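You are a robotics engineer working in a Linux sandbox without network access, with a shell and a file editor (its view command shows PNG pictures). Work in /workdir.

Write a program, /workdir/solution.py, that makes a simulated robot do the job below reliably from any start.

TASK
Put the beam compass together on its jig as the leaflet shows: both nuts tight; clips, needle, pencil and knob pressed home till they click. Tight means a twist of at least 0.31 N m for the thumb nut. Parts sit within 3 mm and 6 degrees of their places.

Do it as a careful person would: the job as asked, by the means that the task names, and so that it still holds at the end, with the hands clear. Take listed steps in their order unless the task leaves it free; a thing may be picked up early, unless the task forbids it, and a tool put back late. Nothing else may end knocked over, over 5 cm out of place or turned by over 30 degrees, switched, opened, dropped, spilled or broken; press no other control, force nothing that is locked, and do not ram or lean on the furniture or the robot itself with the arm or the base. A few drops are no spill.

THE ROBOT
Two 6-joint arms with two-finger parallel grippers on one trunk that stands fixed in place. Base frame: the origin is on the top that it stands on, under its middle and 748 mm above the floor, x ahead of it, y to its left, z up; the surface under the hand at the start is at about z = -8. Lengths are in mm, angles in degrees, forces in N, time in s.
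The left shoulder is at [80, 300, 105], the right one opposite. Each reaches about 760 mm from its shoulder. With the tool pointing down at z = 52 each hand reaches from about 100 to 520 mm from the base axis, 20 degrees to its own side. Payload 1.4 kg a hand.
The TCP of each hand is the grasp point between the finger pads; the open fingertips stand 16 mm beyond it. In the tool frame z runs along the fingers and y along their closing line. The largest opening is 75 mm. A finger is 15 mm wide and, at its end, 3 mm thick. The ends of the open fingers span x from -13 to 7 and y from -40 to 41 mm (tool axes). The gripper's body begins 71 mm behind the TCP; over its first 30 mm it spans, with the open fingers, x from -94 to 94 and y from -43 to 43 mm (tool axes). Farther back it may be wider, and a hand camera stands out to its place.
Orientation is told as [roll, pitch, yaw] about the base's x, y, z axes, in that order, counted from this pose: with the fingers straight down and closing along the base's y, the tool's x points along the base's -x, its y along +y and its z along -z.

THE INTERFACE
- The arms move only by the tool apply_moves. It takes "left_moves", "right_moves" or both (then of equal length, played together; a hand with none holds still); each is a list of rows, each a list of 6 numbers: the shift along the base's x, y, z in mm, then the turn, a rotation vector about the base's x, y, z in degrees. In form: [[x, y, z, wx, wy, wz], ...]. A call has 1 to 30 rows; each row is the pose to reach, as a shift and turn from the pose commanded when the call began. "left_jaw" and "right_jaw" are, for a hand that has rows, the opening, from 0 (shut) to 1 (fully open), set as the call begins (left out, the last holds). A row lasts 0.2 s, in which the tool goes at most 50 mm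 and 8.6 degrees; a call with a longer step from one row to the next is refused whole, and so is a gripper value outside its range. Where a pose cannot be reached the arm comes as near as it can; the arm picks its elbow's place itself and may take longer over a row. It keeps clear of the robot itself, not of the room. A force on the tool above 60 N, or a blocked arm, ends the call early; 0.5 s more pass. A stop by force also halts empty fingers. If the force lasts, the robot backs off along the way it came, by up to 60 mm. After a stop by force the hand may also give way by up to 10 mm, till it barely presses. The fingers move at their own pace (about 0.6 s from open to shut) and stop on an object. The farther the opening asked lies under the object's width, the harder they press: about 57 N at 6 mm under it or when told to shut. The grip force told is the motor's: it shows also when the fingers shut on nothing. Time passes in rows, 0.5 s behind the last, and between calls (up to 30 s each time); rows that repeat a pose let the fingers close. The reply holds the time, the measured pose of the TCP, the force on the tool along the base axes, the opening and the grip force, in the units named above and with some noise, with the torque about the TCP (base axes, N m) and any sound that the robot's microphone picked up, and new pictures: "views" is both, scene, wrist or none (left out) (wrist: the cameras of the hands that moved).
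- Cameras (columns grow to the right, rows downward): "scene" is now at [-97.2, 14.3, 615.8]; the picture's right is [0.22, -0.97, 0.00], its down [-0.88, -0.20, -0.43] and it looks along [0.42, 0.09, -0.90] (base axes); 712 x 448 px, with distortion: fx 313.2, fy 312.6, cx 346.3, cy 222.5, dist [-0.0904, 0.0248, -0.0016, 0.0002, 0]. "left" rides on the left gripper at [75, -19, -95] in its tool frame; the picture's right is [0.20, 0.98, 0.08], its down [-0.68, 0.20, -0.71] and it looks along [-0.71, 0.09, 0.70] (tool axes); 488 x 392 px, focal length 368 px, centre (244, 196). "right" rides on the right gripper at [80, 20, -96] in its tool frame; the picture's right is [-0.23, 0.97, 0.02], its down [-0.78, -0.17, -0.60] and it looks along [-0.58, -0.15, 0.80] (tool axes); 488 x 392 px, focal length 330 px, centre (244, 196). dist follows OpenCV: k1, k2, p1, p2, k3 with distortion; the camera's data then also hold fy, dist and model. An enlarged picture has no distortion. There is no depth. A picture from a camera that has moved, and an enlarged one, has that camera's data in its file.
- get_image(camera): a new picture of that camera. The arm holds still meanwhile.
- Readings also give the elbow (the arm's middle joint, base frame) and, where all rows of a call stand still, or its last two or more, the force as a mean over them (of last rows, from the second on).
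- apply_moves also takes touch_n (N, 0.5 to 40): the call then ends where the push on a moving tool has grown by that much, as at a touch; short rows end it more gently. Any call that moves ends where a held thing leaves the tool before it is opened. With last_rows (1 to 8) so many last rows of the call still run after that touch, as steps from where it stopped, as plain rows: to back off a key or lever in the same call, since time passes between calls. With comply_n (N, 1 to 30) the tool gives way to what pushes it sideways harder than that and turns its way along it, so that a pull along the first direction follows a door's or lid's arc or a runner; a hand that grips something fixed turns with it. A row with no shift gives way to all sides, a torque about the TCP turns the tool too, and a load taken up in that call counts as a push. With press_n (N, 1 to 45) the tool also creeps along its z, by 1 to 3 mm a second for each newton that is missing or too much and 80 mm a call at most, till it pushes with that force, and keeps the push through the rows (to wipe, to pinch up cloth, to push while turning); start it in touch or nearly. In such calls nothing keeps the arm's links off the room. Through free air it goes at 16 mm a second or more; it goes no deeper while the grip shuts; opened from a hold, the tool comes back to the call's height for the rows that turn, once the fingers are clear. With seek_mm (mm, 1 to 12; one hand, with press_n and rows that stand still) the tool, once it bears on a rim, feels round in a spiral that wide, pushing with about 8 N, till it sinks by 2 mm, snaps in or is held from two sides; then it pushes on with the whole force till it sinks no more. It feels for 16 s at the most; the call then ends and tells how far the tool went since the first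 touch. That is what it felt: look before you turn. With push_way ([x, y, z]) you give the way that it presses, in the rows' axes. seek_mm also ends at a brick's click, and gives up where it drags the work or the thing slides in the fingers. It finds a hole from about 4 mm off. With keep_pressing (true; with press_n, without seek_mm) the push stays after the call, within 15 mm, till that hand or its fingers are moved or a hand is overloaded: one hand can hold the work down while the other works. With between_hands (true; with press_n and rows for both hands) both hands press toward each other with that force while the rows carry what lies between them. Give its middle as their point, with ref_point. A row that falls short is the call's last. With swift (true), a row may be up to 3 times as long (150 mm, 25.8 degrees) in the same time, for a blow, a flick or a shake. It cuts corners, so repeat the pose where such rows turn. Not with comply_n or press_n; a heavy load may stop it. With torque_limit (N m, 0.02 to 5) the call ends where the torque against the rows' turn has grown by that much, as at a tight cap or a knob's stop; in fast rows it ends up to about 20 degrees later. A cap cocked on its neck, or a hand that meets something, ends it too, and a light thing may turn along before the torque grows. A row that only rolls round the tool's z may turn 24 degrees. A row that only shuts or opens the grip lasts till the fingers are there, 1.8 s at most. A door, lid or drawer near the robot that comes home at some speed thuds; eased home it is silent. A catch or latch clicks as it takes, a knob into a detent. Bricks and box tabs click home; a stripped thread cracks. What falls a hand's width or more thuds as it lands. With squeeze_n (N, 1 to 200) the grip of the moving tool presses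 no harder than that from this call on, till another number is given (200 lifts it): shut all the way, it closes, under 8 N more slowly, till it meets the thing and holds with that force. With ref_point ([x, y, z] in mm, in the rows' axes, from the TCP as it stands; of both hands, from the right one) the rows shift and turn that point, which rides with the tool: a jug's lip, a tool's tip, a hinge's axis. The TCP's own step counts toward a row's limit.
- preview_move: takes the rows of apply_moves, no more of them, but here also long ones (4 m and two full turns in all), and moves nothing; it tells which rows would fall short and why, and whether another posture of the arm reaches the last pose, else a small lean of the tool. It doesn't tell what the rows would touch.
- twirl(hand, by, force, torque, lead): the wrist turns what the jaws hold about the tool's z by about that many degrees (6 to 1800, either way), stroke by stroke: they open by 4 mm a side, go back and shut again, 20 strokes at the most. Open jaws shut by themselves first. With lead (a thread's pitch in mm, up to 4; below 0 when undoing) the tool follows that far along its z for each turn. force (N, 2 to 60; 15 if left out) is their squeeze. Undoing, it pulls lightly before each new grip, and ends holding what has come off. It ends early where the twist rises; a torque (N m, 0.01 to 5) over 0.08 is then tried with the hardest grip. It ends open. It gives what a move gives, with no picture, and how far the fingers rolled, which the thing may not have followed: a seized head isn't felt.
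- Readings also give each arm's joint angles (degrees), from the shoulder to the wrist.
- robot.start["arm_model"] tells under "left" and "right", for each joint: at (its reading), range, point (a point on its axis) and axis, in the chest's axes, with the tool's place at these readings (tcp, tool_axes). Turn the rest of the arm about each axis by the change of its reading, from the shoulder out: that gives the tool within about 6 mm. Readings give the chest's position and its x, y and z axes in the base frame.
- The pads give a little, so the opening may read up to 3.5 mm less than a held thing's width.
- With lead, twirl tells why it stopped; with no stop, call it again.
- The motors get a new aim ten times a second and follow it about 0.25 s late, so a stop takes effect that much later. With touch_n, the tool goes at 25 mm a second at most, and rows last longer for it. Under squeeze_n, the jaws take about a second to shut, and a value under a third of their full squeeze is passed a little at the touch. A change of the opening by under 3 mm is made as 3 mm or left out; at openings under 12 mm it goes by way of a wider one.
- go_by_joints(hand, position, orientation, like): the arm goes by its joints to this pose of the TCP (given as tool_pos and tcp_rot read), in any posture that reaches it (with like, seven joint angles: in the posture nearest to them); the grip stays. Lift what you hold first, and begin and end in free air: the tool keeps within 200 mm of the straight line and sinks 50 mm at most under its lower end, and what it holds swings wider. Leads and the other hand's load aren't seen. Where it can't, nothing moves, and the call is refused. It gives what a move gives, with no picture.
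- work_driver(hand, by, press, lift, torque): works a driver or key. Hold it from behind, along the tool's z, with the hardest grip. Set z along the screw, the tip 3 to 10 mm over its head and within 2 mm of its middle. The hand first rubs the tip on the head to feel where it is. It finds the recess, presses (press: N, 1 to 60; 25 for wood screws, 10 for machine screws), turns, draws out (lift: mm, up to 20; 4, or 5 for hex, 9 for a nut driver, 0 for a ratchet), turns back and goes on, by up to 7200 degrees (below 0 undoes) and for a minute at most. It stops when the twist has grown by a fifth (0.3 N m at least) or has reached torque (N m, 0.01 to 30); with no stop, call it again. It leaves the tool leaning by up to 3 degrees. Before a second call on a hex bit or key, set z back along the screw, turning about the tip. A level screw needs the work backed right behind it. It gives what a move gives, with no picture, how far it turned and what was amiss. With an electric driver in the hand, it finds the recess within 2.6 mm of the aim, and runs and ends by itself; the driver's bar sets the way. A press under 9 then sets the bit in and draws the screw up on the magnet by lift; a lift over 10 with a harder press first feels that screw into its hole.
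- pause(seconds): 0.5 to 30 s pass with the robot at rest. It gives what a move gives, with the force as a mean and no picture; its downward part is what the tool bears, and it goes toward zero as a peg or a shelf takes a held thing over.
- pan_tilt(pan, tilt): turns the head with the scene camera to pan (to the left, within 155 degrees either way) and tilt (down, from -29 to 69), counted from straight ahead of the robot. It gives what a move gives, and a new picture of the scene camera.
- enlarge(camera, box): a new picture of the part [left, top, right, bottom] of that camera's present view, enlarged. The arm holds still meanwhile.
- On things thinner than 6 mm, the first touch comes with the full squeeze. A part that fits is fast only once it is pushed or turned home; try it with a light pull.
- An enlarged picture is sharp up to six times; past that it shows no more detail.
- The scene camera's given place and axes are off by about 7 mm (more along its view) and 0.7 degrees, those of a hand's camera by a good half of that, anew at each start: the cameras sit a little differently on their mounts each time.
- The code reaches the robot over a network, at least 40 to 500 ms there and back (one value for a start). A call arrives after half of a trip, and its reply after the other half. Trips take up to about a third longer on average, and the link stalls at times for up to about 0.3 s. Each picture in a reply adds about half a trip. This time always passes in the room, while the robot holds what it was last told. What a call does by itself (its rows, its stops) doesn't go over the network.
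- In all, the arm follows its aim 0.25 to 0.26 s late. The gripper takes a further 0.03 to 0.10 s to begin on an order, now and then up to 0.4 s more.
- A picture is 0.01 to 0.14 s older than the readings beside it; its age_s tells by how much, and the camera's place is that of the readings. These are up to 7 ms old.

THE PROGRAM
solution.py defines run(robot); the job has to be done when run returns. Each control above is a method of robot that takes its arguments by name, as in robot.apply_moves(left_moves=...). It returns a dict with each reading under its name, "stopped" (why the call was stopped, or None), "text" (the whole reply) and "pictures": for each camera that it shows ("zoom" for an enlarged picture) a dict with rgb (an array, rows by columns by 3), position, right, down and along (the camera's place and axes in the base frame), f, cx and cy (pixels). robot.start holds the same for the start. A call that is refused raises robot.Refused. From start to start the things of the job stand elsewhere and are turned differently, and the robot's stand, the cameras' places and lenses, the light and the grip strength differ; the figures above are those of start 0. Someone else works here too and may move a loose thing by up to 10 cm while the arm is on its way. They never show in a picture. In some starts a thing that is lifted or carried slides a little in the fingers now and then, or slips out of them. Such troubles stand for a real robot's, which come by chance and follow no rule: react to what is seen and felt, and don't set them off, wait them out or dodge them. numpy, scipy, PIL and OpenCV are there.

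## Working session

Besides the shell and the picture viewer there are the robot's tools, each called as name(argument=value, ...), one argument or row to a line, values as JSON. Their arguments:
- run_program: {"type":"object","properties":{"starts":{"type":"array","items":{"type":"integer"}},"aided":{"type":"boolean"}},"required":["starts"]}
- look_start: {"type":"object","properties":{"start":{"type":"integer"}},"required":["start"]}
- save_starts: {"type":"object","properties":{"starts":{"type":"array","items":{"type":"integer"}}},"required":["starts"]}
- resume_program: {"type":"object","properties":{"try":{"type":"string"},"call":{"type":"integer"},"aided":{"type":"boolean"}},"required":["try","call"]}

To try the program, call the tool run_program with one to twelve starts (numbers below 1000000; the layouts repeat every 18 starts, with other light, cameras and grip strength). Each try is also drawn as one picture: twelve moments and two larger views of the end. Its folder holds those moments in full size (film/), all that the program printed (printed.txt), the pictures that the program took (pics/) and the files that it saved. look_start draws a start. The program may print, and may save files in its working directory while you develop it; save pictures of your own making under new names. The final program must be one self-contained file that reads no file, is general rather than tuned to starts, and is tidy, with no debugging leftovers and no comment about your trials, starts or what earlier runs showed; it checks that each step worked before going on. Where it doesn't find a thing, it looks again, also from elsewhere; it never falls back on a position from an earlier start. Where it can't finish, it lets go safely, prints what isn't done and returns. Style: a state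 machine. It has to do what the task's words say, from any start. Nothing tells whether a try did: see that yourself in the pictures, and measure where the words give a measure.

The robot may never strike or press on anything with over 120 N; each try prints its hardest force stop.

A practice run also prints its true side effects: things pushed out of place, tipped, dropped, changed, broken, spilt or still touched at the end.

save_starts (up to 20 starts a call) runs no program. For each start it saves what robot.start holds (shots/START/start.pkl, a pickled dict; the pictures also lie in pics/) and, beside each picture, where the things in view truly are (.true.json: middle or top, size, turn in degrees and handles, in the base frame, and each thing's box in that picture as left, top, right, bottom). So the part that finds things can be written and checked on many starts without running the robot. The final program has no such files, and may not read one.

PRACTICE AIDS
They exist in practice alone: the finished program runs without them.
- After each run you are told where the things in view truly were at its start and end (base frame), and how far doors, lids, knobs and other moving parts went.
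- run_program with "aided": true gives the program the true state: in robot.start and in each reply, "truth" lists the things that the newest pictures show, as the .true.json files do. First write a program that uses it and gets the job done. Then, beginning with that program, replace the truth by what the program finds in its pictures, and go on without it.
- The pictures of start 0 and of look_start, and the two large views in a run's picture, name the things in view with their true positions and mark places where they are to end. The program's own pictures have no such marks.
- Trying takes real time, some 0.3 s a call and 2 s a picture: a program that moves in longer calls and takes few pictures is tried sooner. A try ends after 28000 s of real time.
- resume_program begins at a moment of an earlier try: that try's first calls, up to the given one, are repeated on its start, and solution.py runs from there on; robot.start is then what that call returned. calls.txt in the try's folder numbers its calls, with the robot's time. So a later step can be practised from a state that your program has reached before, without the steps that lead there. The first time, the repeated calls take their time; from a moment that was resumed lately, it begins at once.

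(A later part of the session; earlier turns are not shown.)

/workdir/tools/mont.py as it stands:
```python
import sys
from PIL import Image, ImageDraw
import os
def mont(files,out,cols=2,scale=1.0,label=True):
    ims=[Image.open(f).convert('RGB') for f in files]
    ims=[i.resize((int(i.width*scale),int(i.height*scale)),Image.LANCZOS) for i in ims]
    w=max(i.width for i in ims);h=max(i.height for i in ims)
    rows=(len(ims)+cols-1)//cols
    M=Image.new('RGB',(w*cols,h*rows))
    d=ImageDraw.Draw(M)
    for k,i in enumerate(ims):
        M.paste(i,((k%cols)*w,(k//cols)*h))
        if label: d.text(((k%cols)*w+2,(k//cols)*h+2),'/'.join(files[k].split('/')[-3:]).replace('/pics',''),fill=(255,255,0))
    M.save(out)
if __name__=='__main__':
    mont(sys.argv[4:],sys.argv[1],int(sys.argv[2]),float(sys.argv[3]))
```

View /workdir/tmp/a.png

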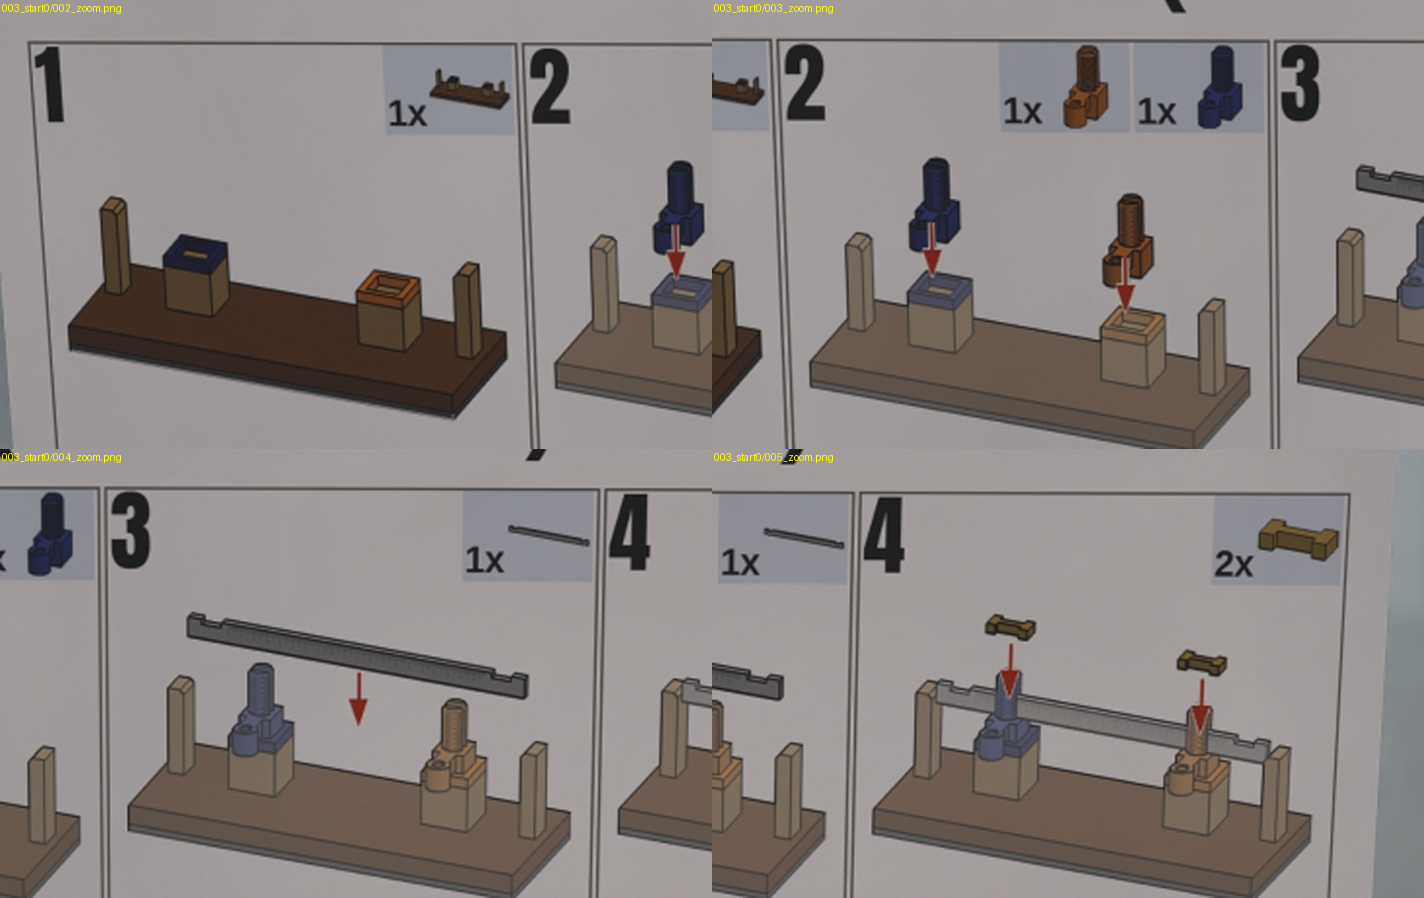

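View /workdir/tmp/b.png

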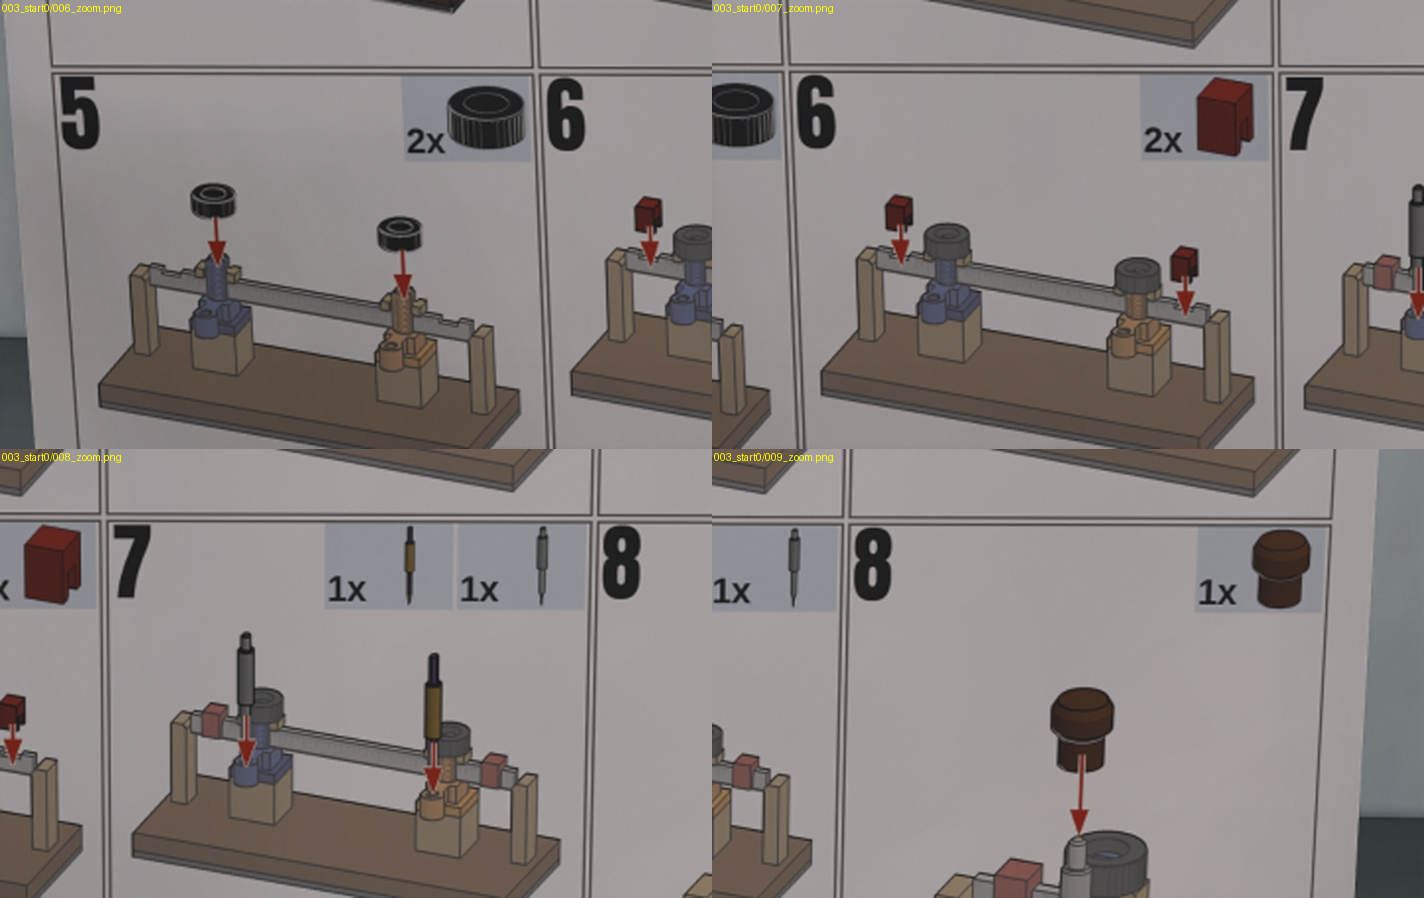

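View /workdir/tmp/c.png

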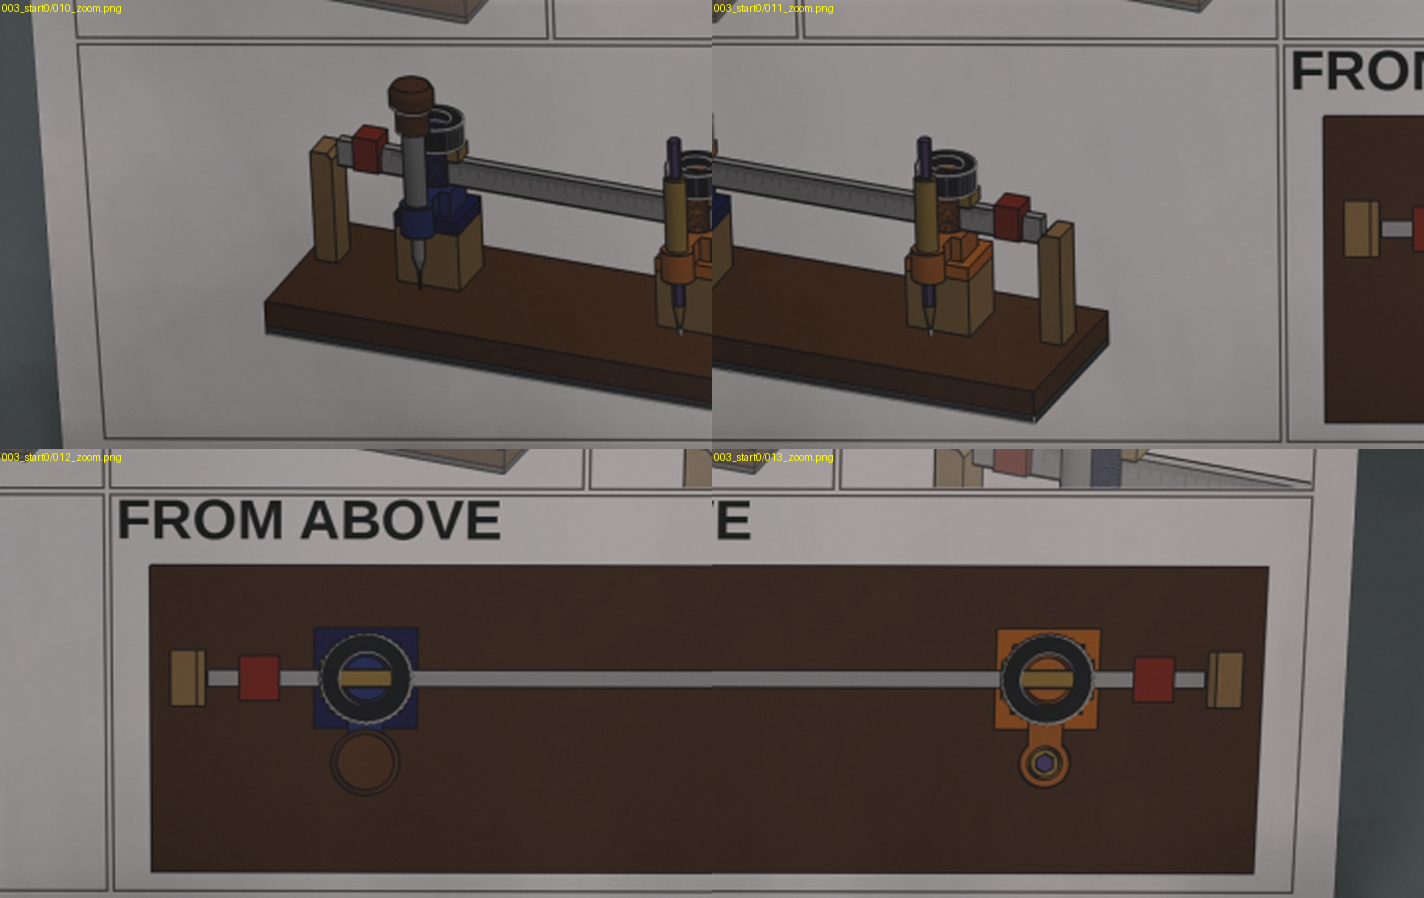

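View /workdir/tmp/d.png

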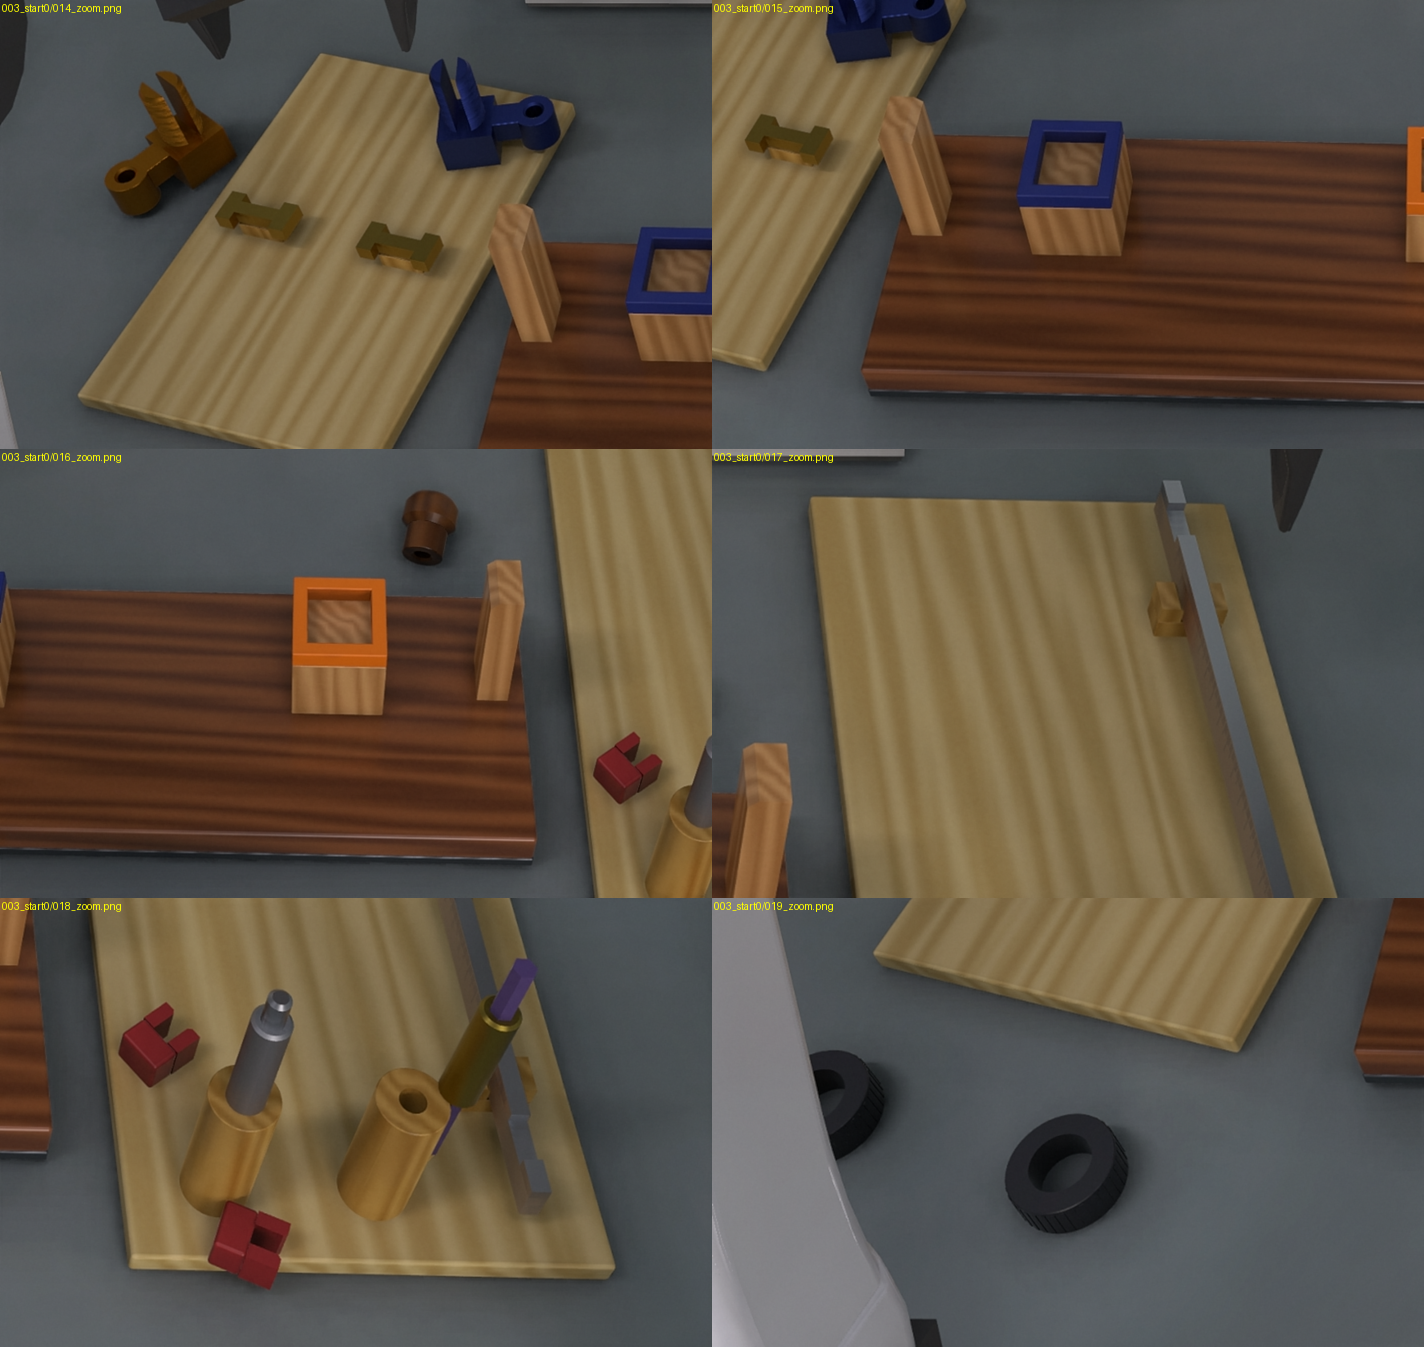

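```bash
cd /workdir; python3 - <<'EOF'
import json
names=['needle head','pencil head','compass beam','pressure pad','thumb nut','end clip','compass needle','holder pencil','wooden knob','head board','beam board']
allt={}
for s in range(18):
    T={}
    for c in ('scene','left','right'):
        for t in json.load(open(f'shots/{s}/pics/000_{c}.true.json'))['things']:
            T[(t['name'],tuple(t.get('centre',t.get('top',()))))]=t
    allt[s]=list(T.values())
for n in names:
    print(n)
    for s in range(18):
        print('  ',s,' | '.join(f"{[int(v) for v in t['centre']]} sz{[int(v) for v in t['size']]} y{int(t['yaw'])} t{t['tilt']} z{[int(v) for v in t['foot_top_z']]}" for t in allt[s] if t['name']==n))
for s in range(18): print(s,[t['name'] for t in allt[s] if t['name'] not in names])
EOF
python3 tools/mont.py tmp/a.png 2 1 shots/{1,2,3,4,5,6}/pics/000_scene.png
```

```text
needle head
   0 [433, 241, 31] sz[25, 54, 58] y9 t0 z[2, 59]
   1 [521, 470, 30] sz[24, 52, 56] y-32 t0 z[3, 58]
   2 [406, 161, 26] sz[24, 51, 55] y63 t0 z[-1, 54]
   3 [461, 83, 19] sz[23, 49, 53] y-40 t0 z[-7, 46]
   4 [384, 251, 28] sz[23, 49, 53] y-109 t0 z[1, 54]
   5 [381, 98, 17] sz[23, 49, 53] y63 t0 z[-9, 44]
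   6 [438, 146, 22] sz[25, 53, 58] y-17 t0 z[-7, 51]
   7 [402, 92, 21] sz[23, 48, 52] y-32 t0 z[-5, 47]
   8 [390, 140, 25] sz[25, 54, 58] y-4 t0 z[-4, 54]
   9 [479, 407, 21] sz[23, 48, 52] y-134 t0 z[-5, 47]
   10 [366, 181, 16] sz[22, 47, 51] y109 t0 z[-10, 41]
   11 [405, 287, 37] sz[25, 54, 58] y-81 t0 z[8, 66]
   12 [303, 306, 31] sz[22, 48, 51] y-148 t0 z[5, 57]
   13 [272, 295, 20] sz[24, 50, 54] y-138 t0 z[-7, 47]
   14 [344, 161, 22] sz[22, 47, 51] y137 t0 z[-3, 48]
   15 [402, 337, 37] sz[25, 54, 58] y-64 t0 z[8, 66]
   16 [179, 42, 28] sz[23, 49, 53] y143 t0 z[2, 55]
   17 [465, 199, 27] sz[23, 50, 54] y-175 t0 z[1, 54]
pencil head
   0 [418, 399, 21] sz[25, 54, 58] y-126 t0 z[-8, 50]
   1 [531, 407, 30] sz[24, 52, 56] y70 t0 z[3, 58]
   2 [336, 346, 35] sz[24, 51, 55] y-176 t0 z[7, 62]
   3 [439, 293, 29] sz[23, 49, 53] y129 t0 z[2, 55]
   4 [375, 362, 22] sz[23, 49, 53] y38 t8 z[-8, 52]
   5 [382, 242, 26] sz[23, 49, 53] y178 t0 z[-1, 52]
   6 [500, 343, 24] sz[25, 53, 58] y51 t19 z[-13, 61]
   7 [331, 249, 30] sz[23, 48, 52] y162 t0 z[4, 56]
   8 [376, 296, 34] sz[25, 54, 58] y99 t0 z[5, 63]
   9 [511, 609, 30] sz[23, 48, 52] y129 t0 z[4, 56]
   10 [336, 416, 25] sz[22, 47, 51] y-133 t0 z[-1, 51]
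   11 [362, 369, 37] sz[25, 54, 58] y-135 t0 z[8, 66]
   12 [263, 405, 31] sz[22, 48, 51] y-67 t0 z[5, 57]
   13 [448, 390, 29] sz[24, 50, 54] y161 t0 z[2, 57]
   14 [356, 350, 31] sz[22, 47, 51] y72 t0 z[5, 57]
   15 [225, 249, 37] sz[25, 54, 58] y-106 t0 z[8, 66]
   16 [354, 141, 28] sz[23, 49, 53] y51 t0 z[2, 55]
   17 [302, 302, 18] sz[23, 50, 54] y178 t0 z[-9, 45]
compass beam
   0 [354, -254, 19] sz[273, 6, 17] y179 t0 z[10, 27]
   1 [319, -102, 19] sz[263, 6, 16] y173 t0 z[11, 27]
   2 [323, -289, 24] sz[258, 6, 16] y4 t0 z[16, 32]
   3 [322, -164, 1] sz[251, 6, 15] y-7 t99 z[-7, 10]
   4 [397, -273, 16] sz[250, 6, 15] y-175 t0 z[9, 24]
   5 [318, -308, 15] sz[250, 6, 15] y-179 t0 z[7, 23]
   6 [293, -270, 19] sz[273, 6, 17] y-1 t0 z[11, 28]
   7 [447, -411, 19] sz[246, 6, 15] y7 t0 z[11, 27]
   8 [401, -313, 22] sz[273, 6, 17] y-164 t0 z[14, 31]
   9 [313, 2, 19] sz[245, 6, 15] y169 t0 z[11, 26]
   10 [293, -145, 6] sz[242, 6, 15] y6 t0 z[-1, 13]
   11 [292, -288, 26] sz[275, 6, 17] y171 t0 z[17, 34]
   12 [162, -87, 4] sz[243, 6, 15] y-84 t0 z[-3, 12]
   13 [299, -262, 18] sz[257, 6, 16] y168 t0 z[10, 26]
   14 [264, -263, 20] sz[242, 6, 15] y1 t0 z[12, 27]
   15 [325, -314, 25] sz[275, 6, 17] y177 t0 z[17, 34]
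   16 [402, -431, 16] sz[249, 6, 15] y-169 t0 z[9, 24]
   17 [409, -285, 8] sz[253, 6, 16] y-95 t0 z[0, 15]
pressure pad
   0 [381, 340, 14] sz[34, 15, 8] y-104 t0 z[10, 18] | [365, 272, 14] sz[34, 15, 8] y-104 t0 z[10, 18]
   1 [452, 521, 15] sz[32, 14, 8] y-115 t0 z[11, 19] | [422, 457, 15] sz[32, 14, 8] y-115 t0 z[11, 19]
   2 [241, 317, 19] sz[32, 14, 8] y-87 t0 z[15, 23] | [245, 242, 19] sz[32, 14, 8] y-87 t0 z[15, 23]
   3 [367, 302, 14] sz[31, 14, 8] y-95 t0 z[10, 18] | [360, 227, 14] sz[31, 14, 8] y-95 t0 z[10, 18]
   4 [326, 314, 13] sz[31, 13, 8] y-97 t0 z[9, 17] | [317, 239, 13] sz[31, 13, 8] y-97 t0 z[9, 17]
   5 [311, 290, 11] sz[31, 13, 8] y-101 t0 z[7, 14] | [296, 211, 11] sz[31, 13, 8] y-101 t0 z[7, 14]
   6 [366, 350, 15] sz[34, 15, 8] y66 t0 z[11, 19] | [357, 277, 15] sz[34, 15, 8] y-100 t0 z[11, 19]
   7 [270, 178, 15] sz[30, 13, 8] y-64 t0 z[12, 19] | [302, 110, 15] sz[30, 13, 8] y-64 t0 z[12, 19]
   8 [267, 327, 17] sz[34, 15, 8] y-82 t0 z[13, 21] | [278, 255, 17] sz[34, 15, 8] y-82 t0 z[13, 21]
   9 [409, 629, 16] sz[30, 13, 8] y-103 t0 z[13, 20] | [393, 559, 16] sz[30, 13, 8] y-103 t0 z[13, 20]
   10 [254, 369, 11] sz[30, 13, 7] y-81 t0 z[8, 15] | [266, 290, 11] sz[30, 13, 7] y88 t0 z[8, 15]
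   11 [324, 338, 20] sz[34, 15, 8] y-88 t0 z[16, 24] | [326, 262, 20] sz[34, 15, 8] y-88 t0 z[16, 24]
   12 [223, 319, 16] sz[30, 13, 7] y-88 t0 z[13, 20]
   13 [408, 360, 14] sz[32, 14, 8] y-94 t0 z[10, 18] | [403, 284, 14] sz[32, 14, 8] y-94 t0 z[10, 18]
   14 [258, 320, 17] sz[30, 13, 7] y-77 t0 z[13, 21] | [276, 242, 17] sz[30, 13, 7] y-77 t0 z[13, 21]
   15 [306, 319, 20] sz[34, 15, 8] y-87 t0 z[16, 24] | [310, 237, 20] sz[34, 15, 8] y-87 t0 z[16, 24]
   16 [254, 155, 15] sz[31, 13, 8] y-78 t0 z[11, 18] | [270, 81, 15] sz[31, 13, 8] y-78 t0 z[11, 18]
   17 [357, 244, 13] sz[31, 14, 8] y-86 t0 z[9, 17] | [362, 170, 13] sz[31, 14, 8] y-86 t0 z[9, 17]
thumb nut
   0 [241, 392, 0] sz[34, 34, 15] y-175 t0 z[-8, 7] | [218, 304, 0] sz[34, 34, 15] y68 t0 z[-8, 7]
   1 [377, 569, 10] sz[32, 32, 14] y13 t0 z[3, 17] | [516, 326, 1] sz[32, 32, 14] y-92 t0 z[-6, 8]
   2 [188, 335, 14] sz[32, 32, 14] y152 t0 z[7, 21] | [290, 226, 14] sz[32, 32, 14] y-145 t0 z[7, 21]
   3 [312, 348, 7] sz[31, 31, 14] y-162 t35 z[-10, 24] | [427, 235, 9] sz[31, 31, 14] y1 t0 z[2, 15]
   4 [232, 307, 8] sz[31, 31, 13] y-66 t0 z[1, 15] | [267, 236, 8] sz[31, 31, 13] y115 t0 z[1, 15]
   5 [282, 318, 6] sz[31, 31, 13] y155 t0 z[-1, 13] | [376, 163, 6] sz[31, 31, 13] y-86 t0 z[-1, 13]
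   6 [292, 382, 10] sz[34, 34, 15] y-119 t0 z[2, 17] | [274, 271, 10] sz[34, 34, 15] y43 t0 z[2, 17]
   7 [230, 123, 11] sz[30, 30, 13] y1 t0 z[4, 17] | [341, 108, 11] sz[30, 30, 13] y62 t0 z[4, 17]
   8 [194, 339, 12] sz[34, 34, 15] y-81 t0 z[5, 20] | [180, 118, 4] sz[34, 34, 15] y36 t0 z[-4, 11]
   9 [325, 631, 11] sz[30, 30, 13] y23 t0 z[4, 18] | [335, 520, 2] sz[30, 30, 13] y-40 t0 z[-5, 9]
   10 [208, 344, 6] sz[30, 30, 13] y125 t0 z[-1, 13] | [327, 272, 6] sz[30, 30, 13] y81 t0 z[-1, 13]
   11 [249, 319, 15] sz[34, 34, 15] y144 t0 z[8, 23] | [401, 106, 7] sz[34, 34, 15] y110 t0 z[-1, 14]
   12 [357, 418, 3] sz[30, 30, 13] y-115 t0 z[-3, 10] | [158, 327, 12] sz[30, 30, 13] y177 t0 z[5, 18]
   13 [330, 409, 6] sz[32, 32, 14] y160 t27 z[-9, 22] | [474, 159, 0] sz[32, 32, 14] y108 t0 z[-7, 7]
   14 [161, 281, 12] sz[30, 30, 13] y173 t0 z[5, 18] | [239, 213, 12] sz[30, 30, 13] y-113 t0 z[5, 18]
   15 [264, 318, 15] sz[34, 34, 15] y160 t0 z[8, 23] | [418, 143, 6] sz[34, 34, 15] y-129 t0 z[-1, 14]
   16 [227, 204, -1] sz[31, 31, 13] y51 t0 z[-7, 6] | [412, -20, -1] sz[31, 31, 13] y62 t0 z[-7, 6]
   17 [437, 276, 8] sz[31, 31, 14] y19 t0 z[1, 14] | [295, 182, 8] sz[31, 31, 14] y-44 t0 z[1, 14]
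end clip
   0 [209, -158, 9] sz[15, 17, 21] y161 t90 z[2, 17] | [280, -139, 9] sz[15, 17, 21] y130 t90 z[2, 17]
   1 [400, 49, 1] sz[14, 16, 20] y-57 t90 z[-6, 8] | [256, -8, 10] sz[14, 16, 20] y-44 t90 z[3, 17]
   2 [394, -75, 6] sz[14, 16, 20] y95 t90 z[-1, 13] | [366, -201, 15] sz[14, 16, 20] y179 t90 z[8, 22]
   3 [393, -231, 8] sz[14, 15, 19] y-156 t90 z[1, 15] | [198, -269, -1] sz[14, 15, 19] y166 t90 z[-7, 6]
   4 [403, -214, 8] sz[13, 15, 19] y-130 t90 z[1, 14] | [418, -116, -1] sz[13, 15, 19] y45 t90 z[-8, 6]
   5 [303, -171, -2] sz[13, 15, 19] y-100 t90 z[-9, 4] | [164, -259, -2] sz[13, 15, 19] y66 t90 z[-9, 4]
   6 [306, -166, 10] sz[15, 17, 21] y81 t90 z[2, 17] | [380, -89, 0] sz[15, 17, 21] y-93 t90 z[-7, 8]
   7 [362, -316, 10] sz[13, 15, 19] y-129 t90 z[4, 17] | [457, -251, 2] sz[13, 15, 19] y172 t90 z[-5, 9]
   8 [444, -269, 13] sz[15, 17, 21] y77 t90 z[6, 20] | [235, -138, 4] sz[15, 17, 21] y166 t90 z[-4, 11]
   9 [323, 38, 10] sz[13, 15, 19] y132 t90 z[4, 17] | [396, 47, 10] sz[13, 15, 19] y36 t90 z[4, 17]
   10 [277, -245, 5] sz[13, 15, 19] y104 t90 z[-1, 12] | [230, -199, -3] sz[13, 15, 19] y84 t90 z[-10, 3]
   11 [365, -136, 7] sz[15, 17, 21] y-21 t90 z[-1, 14] | [172, -122, 10] sz[15, 17, 21] y83 t180 z[-1, 20]
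   12 [359, -37, 3] sz[13, 15, 19] y-108 t90 z[-3, 10] | [391, -153, 12] sz[13, 15, 19] y-167 t90 z[5, 18]
   13 [276, -188, 9] sz[14, 16, 20] y-13 t90 z[2, 16] | [415, -126, 0] sz[14, 16, 20] y-88 t90 z[-7, 7]
   14 [142, -195, 12] sz[13, 15, 19] y1 t90 z[5, 18] | [319, -163, 12] sz[13, 15, 19] y136 t90 z[5, 18]
   15 [261, -282, 16] sz[15, 17, 21] y-177 t90 z[8, 23] | [362, -283, 16] sz[15, 17, 21] y-7 t90 z[8, 23]
   16 [455, -243, -1] sz[13, 15, 19] y164 t90 z[-7, 6] | [450, -331, 8] sz[13, 15, 19] y54 t90 z[1, 15]
   17 [300, -327, 7] sz[14, 16, 19] y154 t90 z[0, 13] | [302, -277, 7] sz[14, 16, 19] y107 t90 z[0, 13]
compass needle
   0 [232, -153, 62] sz[13, 13, 114] y-91 t0 z[5, 119]
   1 [213, 8, 61] sz[12, 12, 110] y-97 t0 z[6, 116]
   2 [200, -203, 65] sz[12, 12, 108] y-86 t0 z[11, 119]
   3 [246, -219, 57] sz[12, 12, 105] y10 t0 z[4, 110]
   4 [277, -192, 56] sz[12, 12, 105] y-85 t0 z[4, 109]
   5 [189, -213, 52] sz[12, 12, 105] y79 t4 z[-1, 105]
   6 [171, -169, 63] sz[13, 13, 114] y-91 t0 z[6, 120]
   7 [326, -322, 58] sz[11, 11, 103] y62 t2 z[6, 110]
   8 [254, -254, 66] sz[13, 13, 115] y-74 t0 z[9, 123]
   9 [236, 115, 58] sz[11, 11, 103] y-154 t3 z[6, 109]
   10 [266, -186, 49] sz[11, 11, 101] y72 t1 z[-2, 100]
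   11 [184, -171, 70] sz[13, 13, 115] y-99 t0 z[12, 127]
   12 [212, -201, 59] sz[11, 11, 102] y130 t4 z[7, 110]
   13 [204, -147, 59] sz[12, 12, 108] y144 t0 z[5, 113]
   14 [150, -209, 58] sz[11, 11, 101] y111 t3 z[7, 109]
   15 [205, -210, 69] sz[13, 13, 115] y-93 t0 z[12, 127]
   16 [274, -364, 56] sz[11, 11, 104] y-79 t0 z[4, 108]
   17 [251, -280, 56] sz[12, 12, 106] y-86 t0 z[3, 109]
holder pencil
   0 [235, -220, 67] sz[13, 13, 125] y-2 t2 z[5, 130]
   1 [206, -42, 66] sz[12, 12, 120] y-97 t0 z[6, 126]
   2 [204, -253, 70] sz[12, 12, 118] y-86 t0 z[11, 129]
   3 [251, -267, 62] sz[12, 12, 115] y-83 t0 z[4, 119]
   4 [281, -239, 61] sz[12, 12, 115] y-85 t0 z[4, 118]
   5 [215, -278, 59] sz[12, 12, 114] y94 t2 z[2, 117]
   6 [170, -221, 68] sz[13, 13, 125] y-91 t0 z[6, 130]
   7 [331, -383, 63] sz[11, 11, 113] y-83 t0 z[7, 119]
   8 [269, -304, 71] sz[13, 13, 125] y-74 t0 z[9, 134]
   9 [213, 65, 63] sz[11, 11, 112] y43 t0 z[7, 119]
   10 [279, -216, 57] sz[11, 11, 111] y-100 t1 z[1, 112]
   11 [176, -223, 75] sz[13, 13, 126] y-99 t0 z[12, 138]
   12 [215, -142, 64] sz[11, 11, 111] y-163 t0 z[8, 119]
   13 [194, -196, 64] sz[12, 12, 118] y-102 t0 z[5, 122]
   14 [153, -177, 63] sz[11, 11, 111] y50 t0 z[8, 118]
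   15 [203, -262, 75] sz[13, 13, 126] y-166 t0 z[12, 137]
   16 
   17 [254, -329, 61] sz[12, 12, 116] y-86 t0 z[3, 118]
wooden knob
   0 [407, -66, 5] sz[25, 25, 31] y167 t79 z[-11, 20]
   1 [305, 61, 6] sz[24, 24, 30] y168 t90 z[-9, 20]
   2 [172, -155, 10] sz[24, 24, 29] y160 t79 z[-4, 25]
   3 [426, -120, 4] sz[23, 23, 29] y-23 t79 z[-10, 18]
   4 [457, -90, 3] sz[23, 23, 28] y17 t79 z[-11, 17]
   5 [354, -204, 11] sz[23, 23, 28] y128 t90 z[-1, 23]
   6 [366, -235, 15] sz[25, 25, 31] y37 t90 z[2, 28]
   7 [373, -280, 7] sz[23, 23, 28] y161 t90 z[-5, 19]
   8 [415, -64, 8] sz[25, 25, 31] y3 t79 z[-7, 24]
   9 [412, 205, 7] sz[23, 23, 28] y-157 t90 z[-5, 18]
   10 [395, -37, 1] sz[22, 22, 27] y36 t79 z[-13, 14]
   11 [314, -178, 22] sz[25, 25, 31] y21 t90 z[9, 34]
   12 [377, -107, 16] sz[22, 22, 28] y170 t90 z[3, 29]
   13 [183, -75, 4] sz[24, 24, 29] y-152 t79 z[-10, 19]
   14 [134, -110, 8] sz[22, 22, 27] y-24 t90 z[-3, 19]
   15 [284, -225, 21] sz[25, 25, 31] y-119 t90 z[8, 34]
   16 [419, -389, 13] sz[23, 23, 28] y86 t90 z[1, 24]
   17 [197, -296, 3] sz[23, 23, 29] y-157 t90 z[-9, 14]
head board
   0 [378, 305, 1] sz[139, 202, 18] y-104 t0 z[-8, 10]
   1 [443, 487, 2] sz[139, 226, 17] y-115 t0 z[-6, 11]
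   2 [249, 280, 7] sz[147, 209, 16] y-87 t0 z[-1, 15]
   3 [369, 264, 1] sz[149, 205, 18] y-95 t0 z[-7, 10]
   4 [327, 276, 1] sz[151, 224, 17] y-97 t0 z[-8, 9]
   5 [310, 249, -1] sz[158, 219, 16] y-101 t0 z[-9, 7]
   6 [370, 316, 2] sz[162, 199, 18] y-100 t0 z[-7, 11]
   7 [292, 147, 3] sz[147, 225, 16] y-64 t0 z[-5, 12]
   8 [278, 292, 5] sz[144, 219, 17] y-82 t0 z[-4, 13]
   9 [407, 592, 4] sz[142, 204, 17] y-103 t0 z[-5, 13]
   10 [265, 330, -1] sz[158, 207, 17] y-81 t0 z[-10, 8]
   11 [331, 300, 8] sz[151, 209, 16] y-88 t0 z[-1, 16]
   12 [228, 355, 5] sz[141, 204, 16] y-88 t0 z[-3, 13]
   13 [411, 322, 2] sz[150, 199, 17] y-94 t0 z[-7, 10]
   14 [273, 282, 5] sz[157, 226, 17] y-77 t0 z[-3, 13]
   15 [314, 278, 7] sz[161, 208, 17] y-87 t0 z[-1, 16]
   16 [268, 119, 2] sz[149, 226, 18] y-78 t0 z[-7, 11]
   17 [365, 207, 0] sz[146, 208, 18] y-86 t0 z[-9, 9]
beam board
   0 [355, -204, 27] sz[157, 299, 68] y-91 t0 z[-8, 61]
   1 [325, -54, 27] sz[152, 288, 66] y-97 t0 z[-6, 59]
   2 [320, -242, 31] sz[149, 283, 65] y-86 t0 z[-1, 63]
   3 [364, -250, 24] sz[145, 276, 63] y-83 t0 z[-7, 55]
   4 [394, -227, 24] sz[144, 274, 63] y-85 t0 z[-8, 55]
   5 [317, -262, 22] sz[144, 274, 62] y-89 t0 z[-9, 53]
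   6 [294, -219, 27] sz[157, 299, 68] y-91 t0 z[-7, 61]
   7 [442, -366, 26] sz[142, 269, 61] y-83 t0 z[-5, 57]
   8 [386, -265, 30] sz[158, 300, 68] y-74 t0 z[-4, 65]
   9 
   10 [375, -203, 20] sz[140, 265, 60] y-84 t0 z[-10, 51]
   11 [300, -238, 34] sz[159, 301, 69] y-99 t0 z[-1, 68]
   12 [330, -170, 27] sz[140, 267, 61] y-82 t0 z[-3, 58]
   13 [309, -215, 25] sz[148, 282, 64] y-102 t0 z[-7, 57]
   14 [263, -219, 27] sz[140, 265, 60] y-89 t0 z[-3, 57]
   15 [327, -264, 33] sz[159, 301, 69] y-93 t0 z[-1, 68]
   16 [393, -386, 24] sz[144, 273, 62] y-79 t0 z[-7, 55]
   17 [369, -317, 23] sz[146, 277, 63] y-86 t0 z[-9, 54]
0 ['white t-shirt', 'laundry tray']
1 ['white t-shirt', 'laundry tray']
2 ['white t-shirt', 'flag']
3 ['flag', 'white t-shirt']
4 ['white t-shirt', 'laundry tray']
5 ['flag', 'white t-shirt']
6 ['white t-shirt', 'compass jig']
7 ['flag', 'compass jig']
8 ['white t-shirt', 'laundry tray']
9 ['white t-shirt', 'laundry tray', 'compass jig']
10 ['white t-shirt', 'laundry tray']
11 ['flag', 'white t-shirt']
12 ['white t-shirt', 'laundry tray', 'compass leaflet']
13 ['white t-shirt', 'compass jig']
14 ['white t-shirt', 'laundry tray']
15 ['flag', 'white t-shirt']
16 ['flag', 'compass jig', 'compass leaflet']
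17 ['flag', 'compass jig']
```

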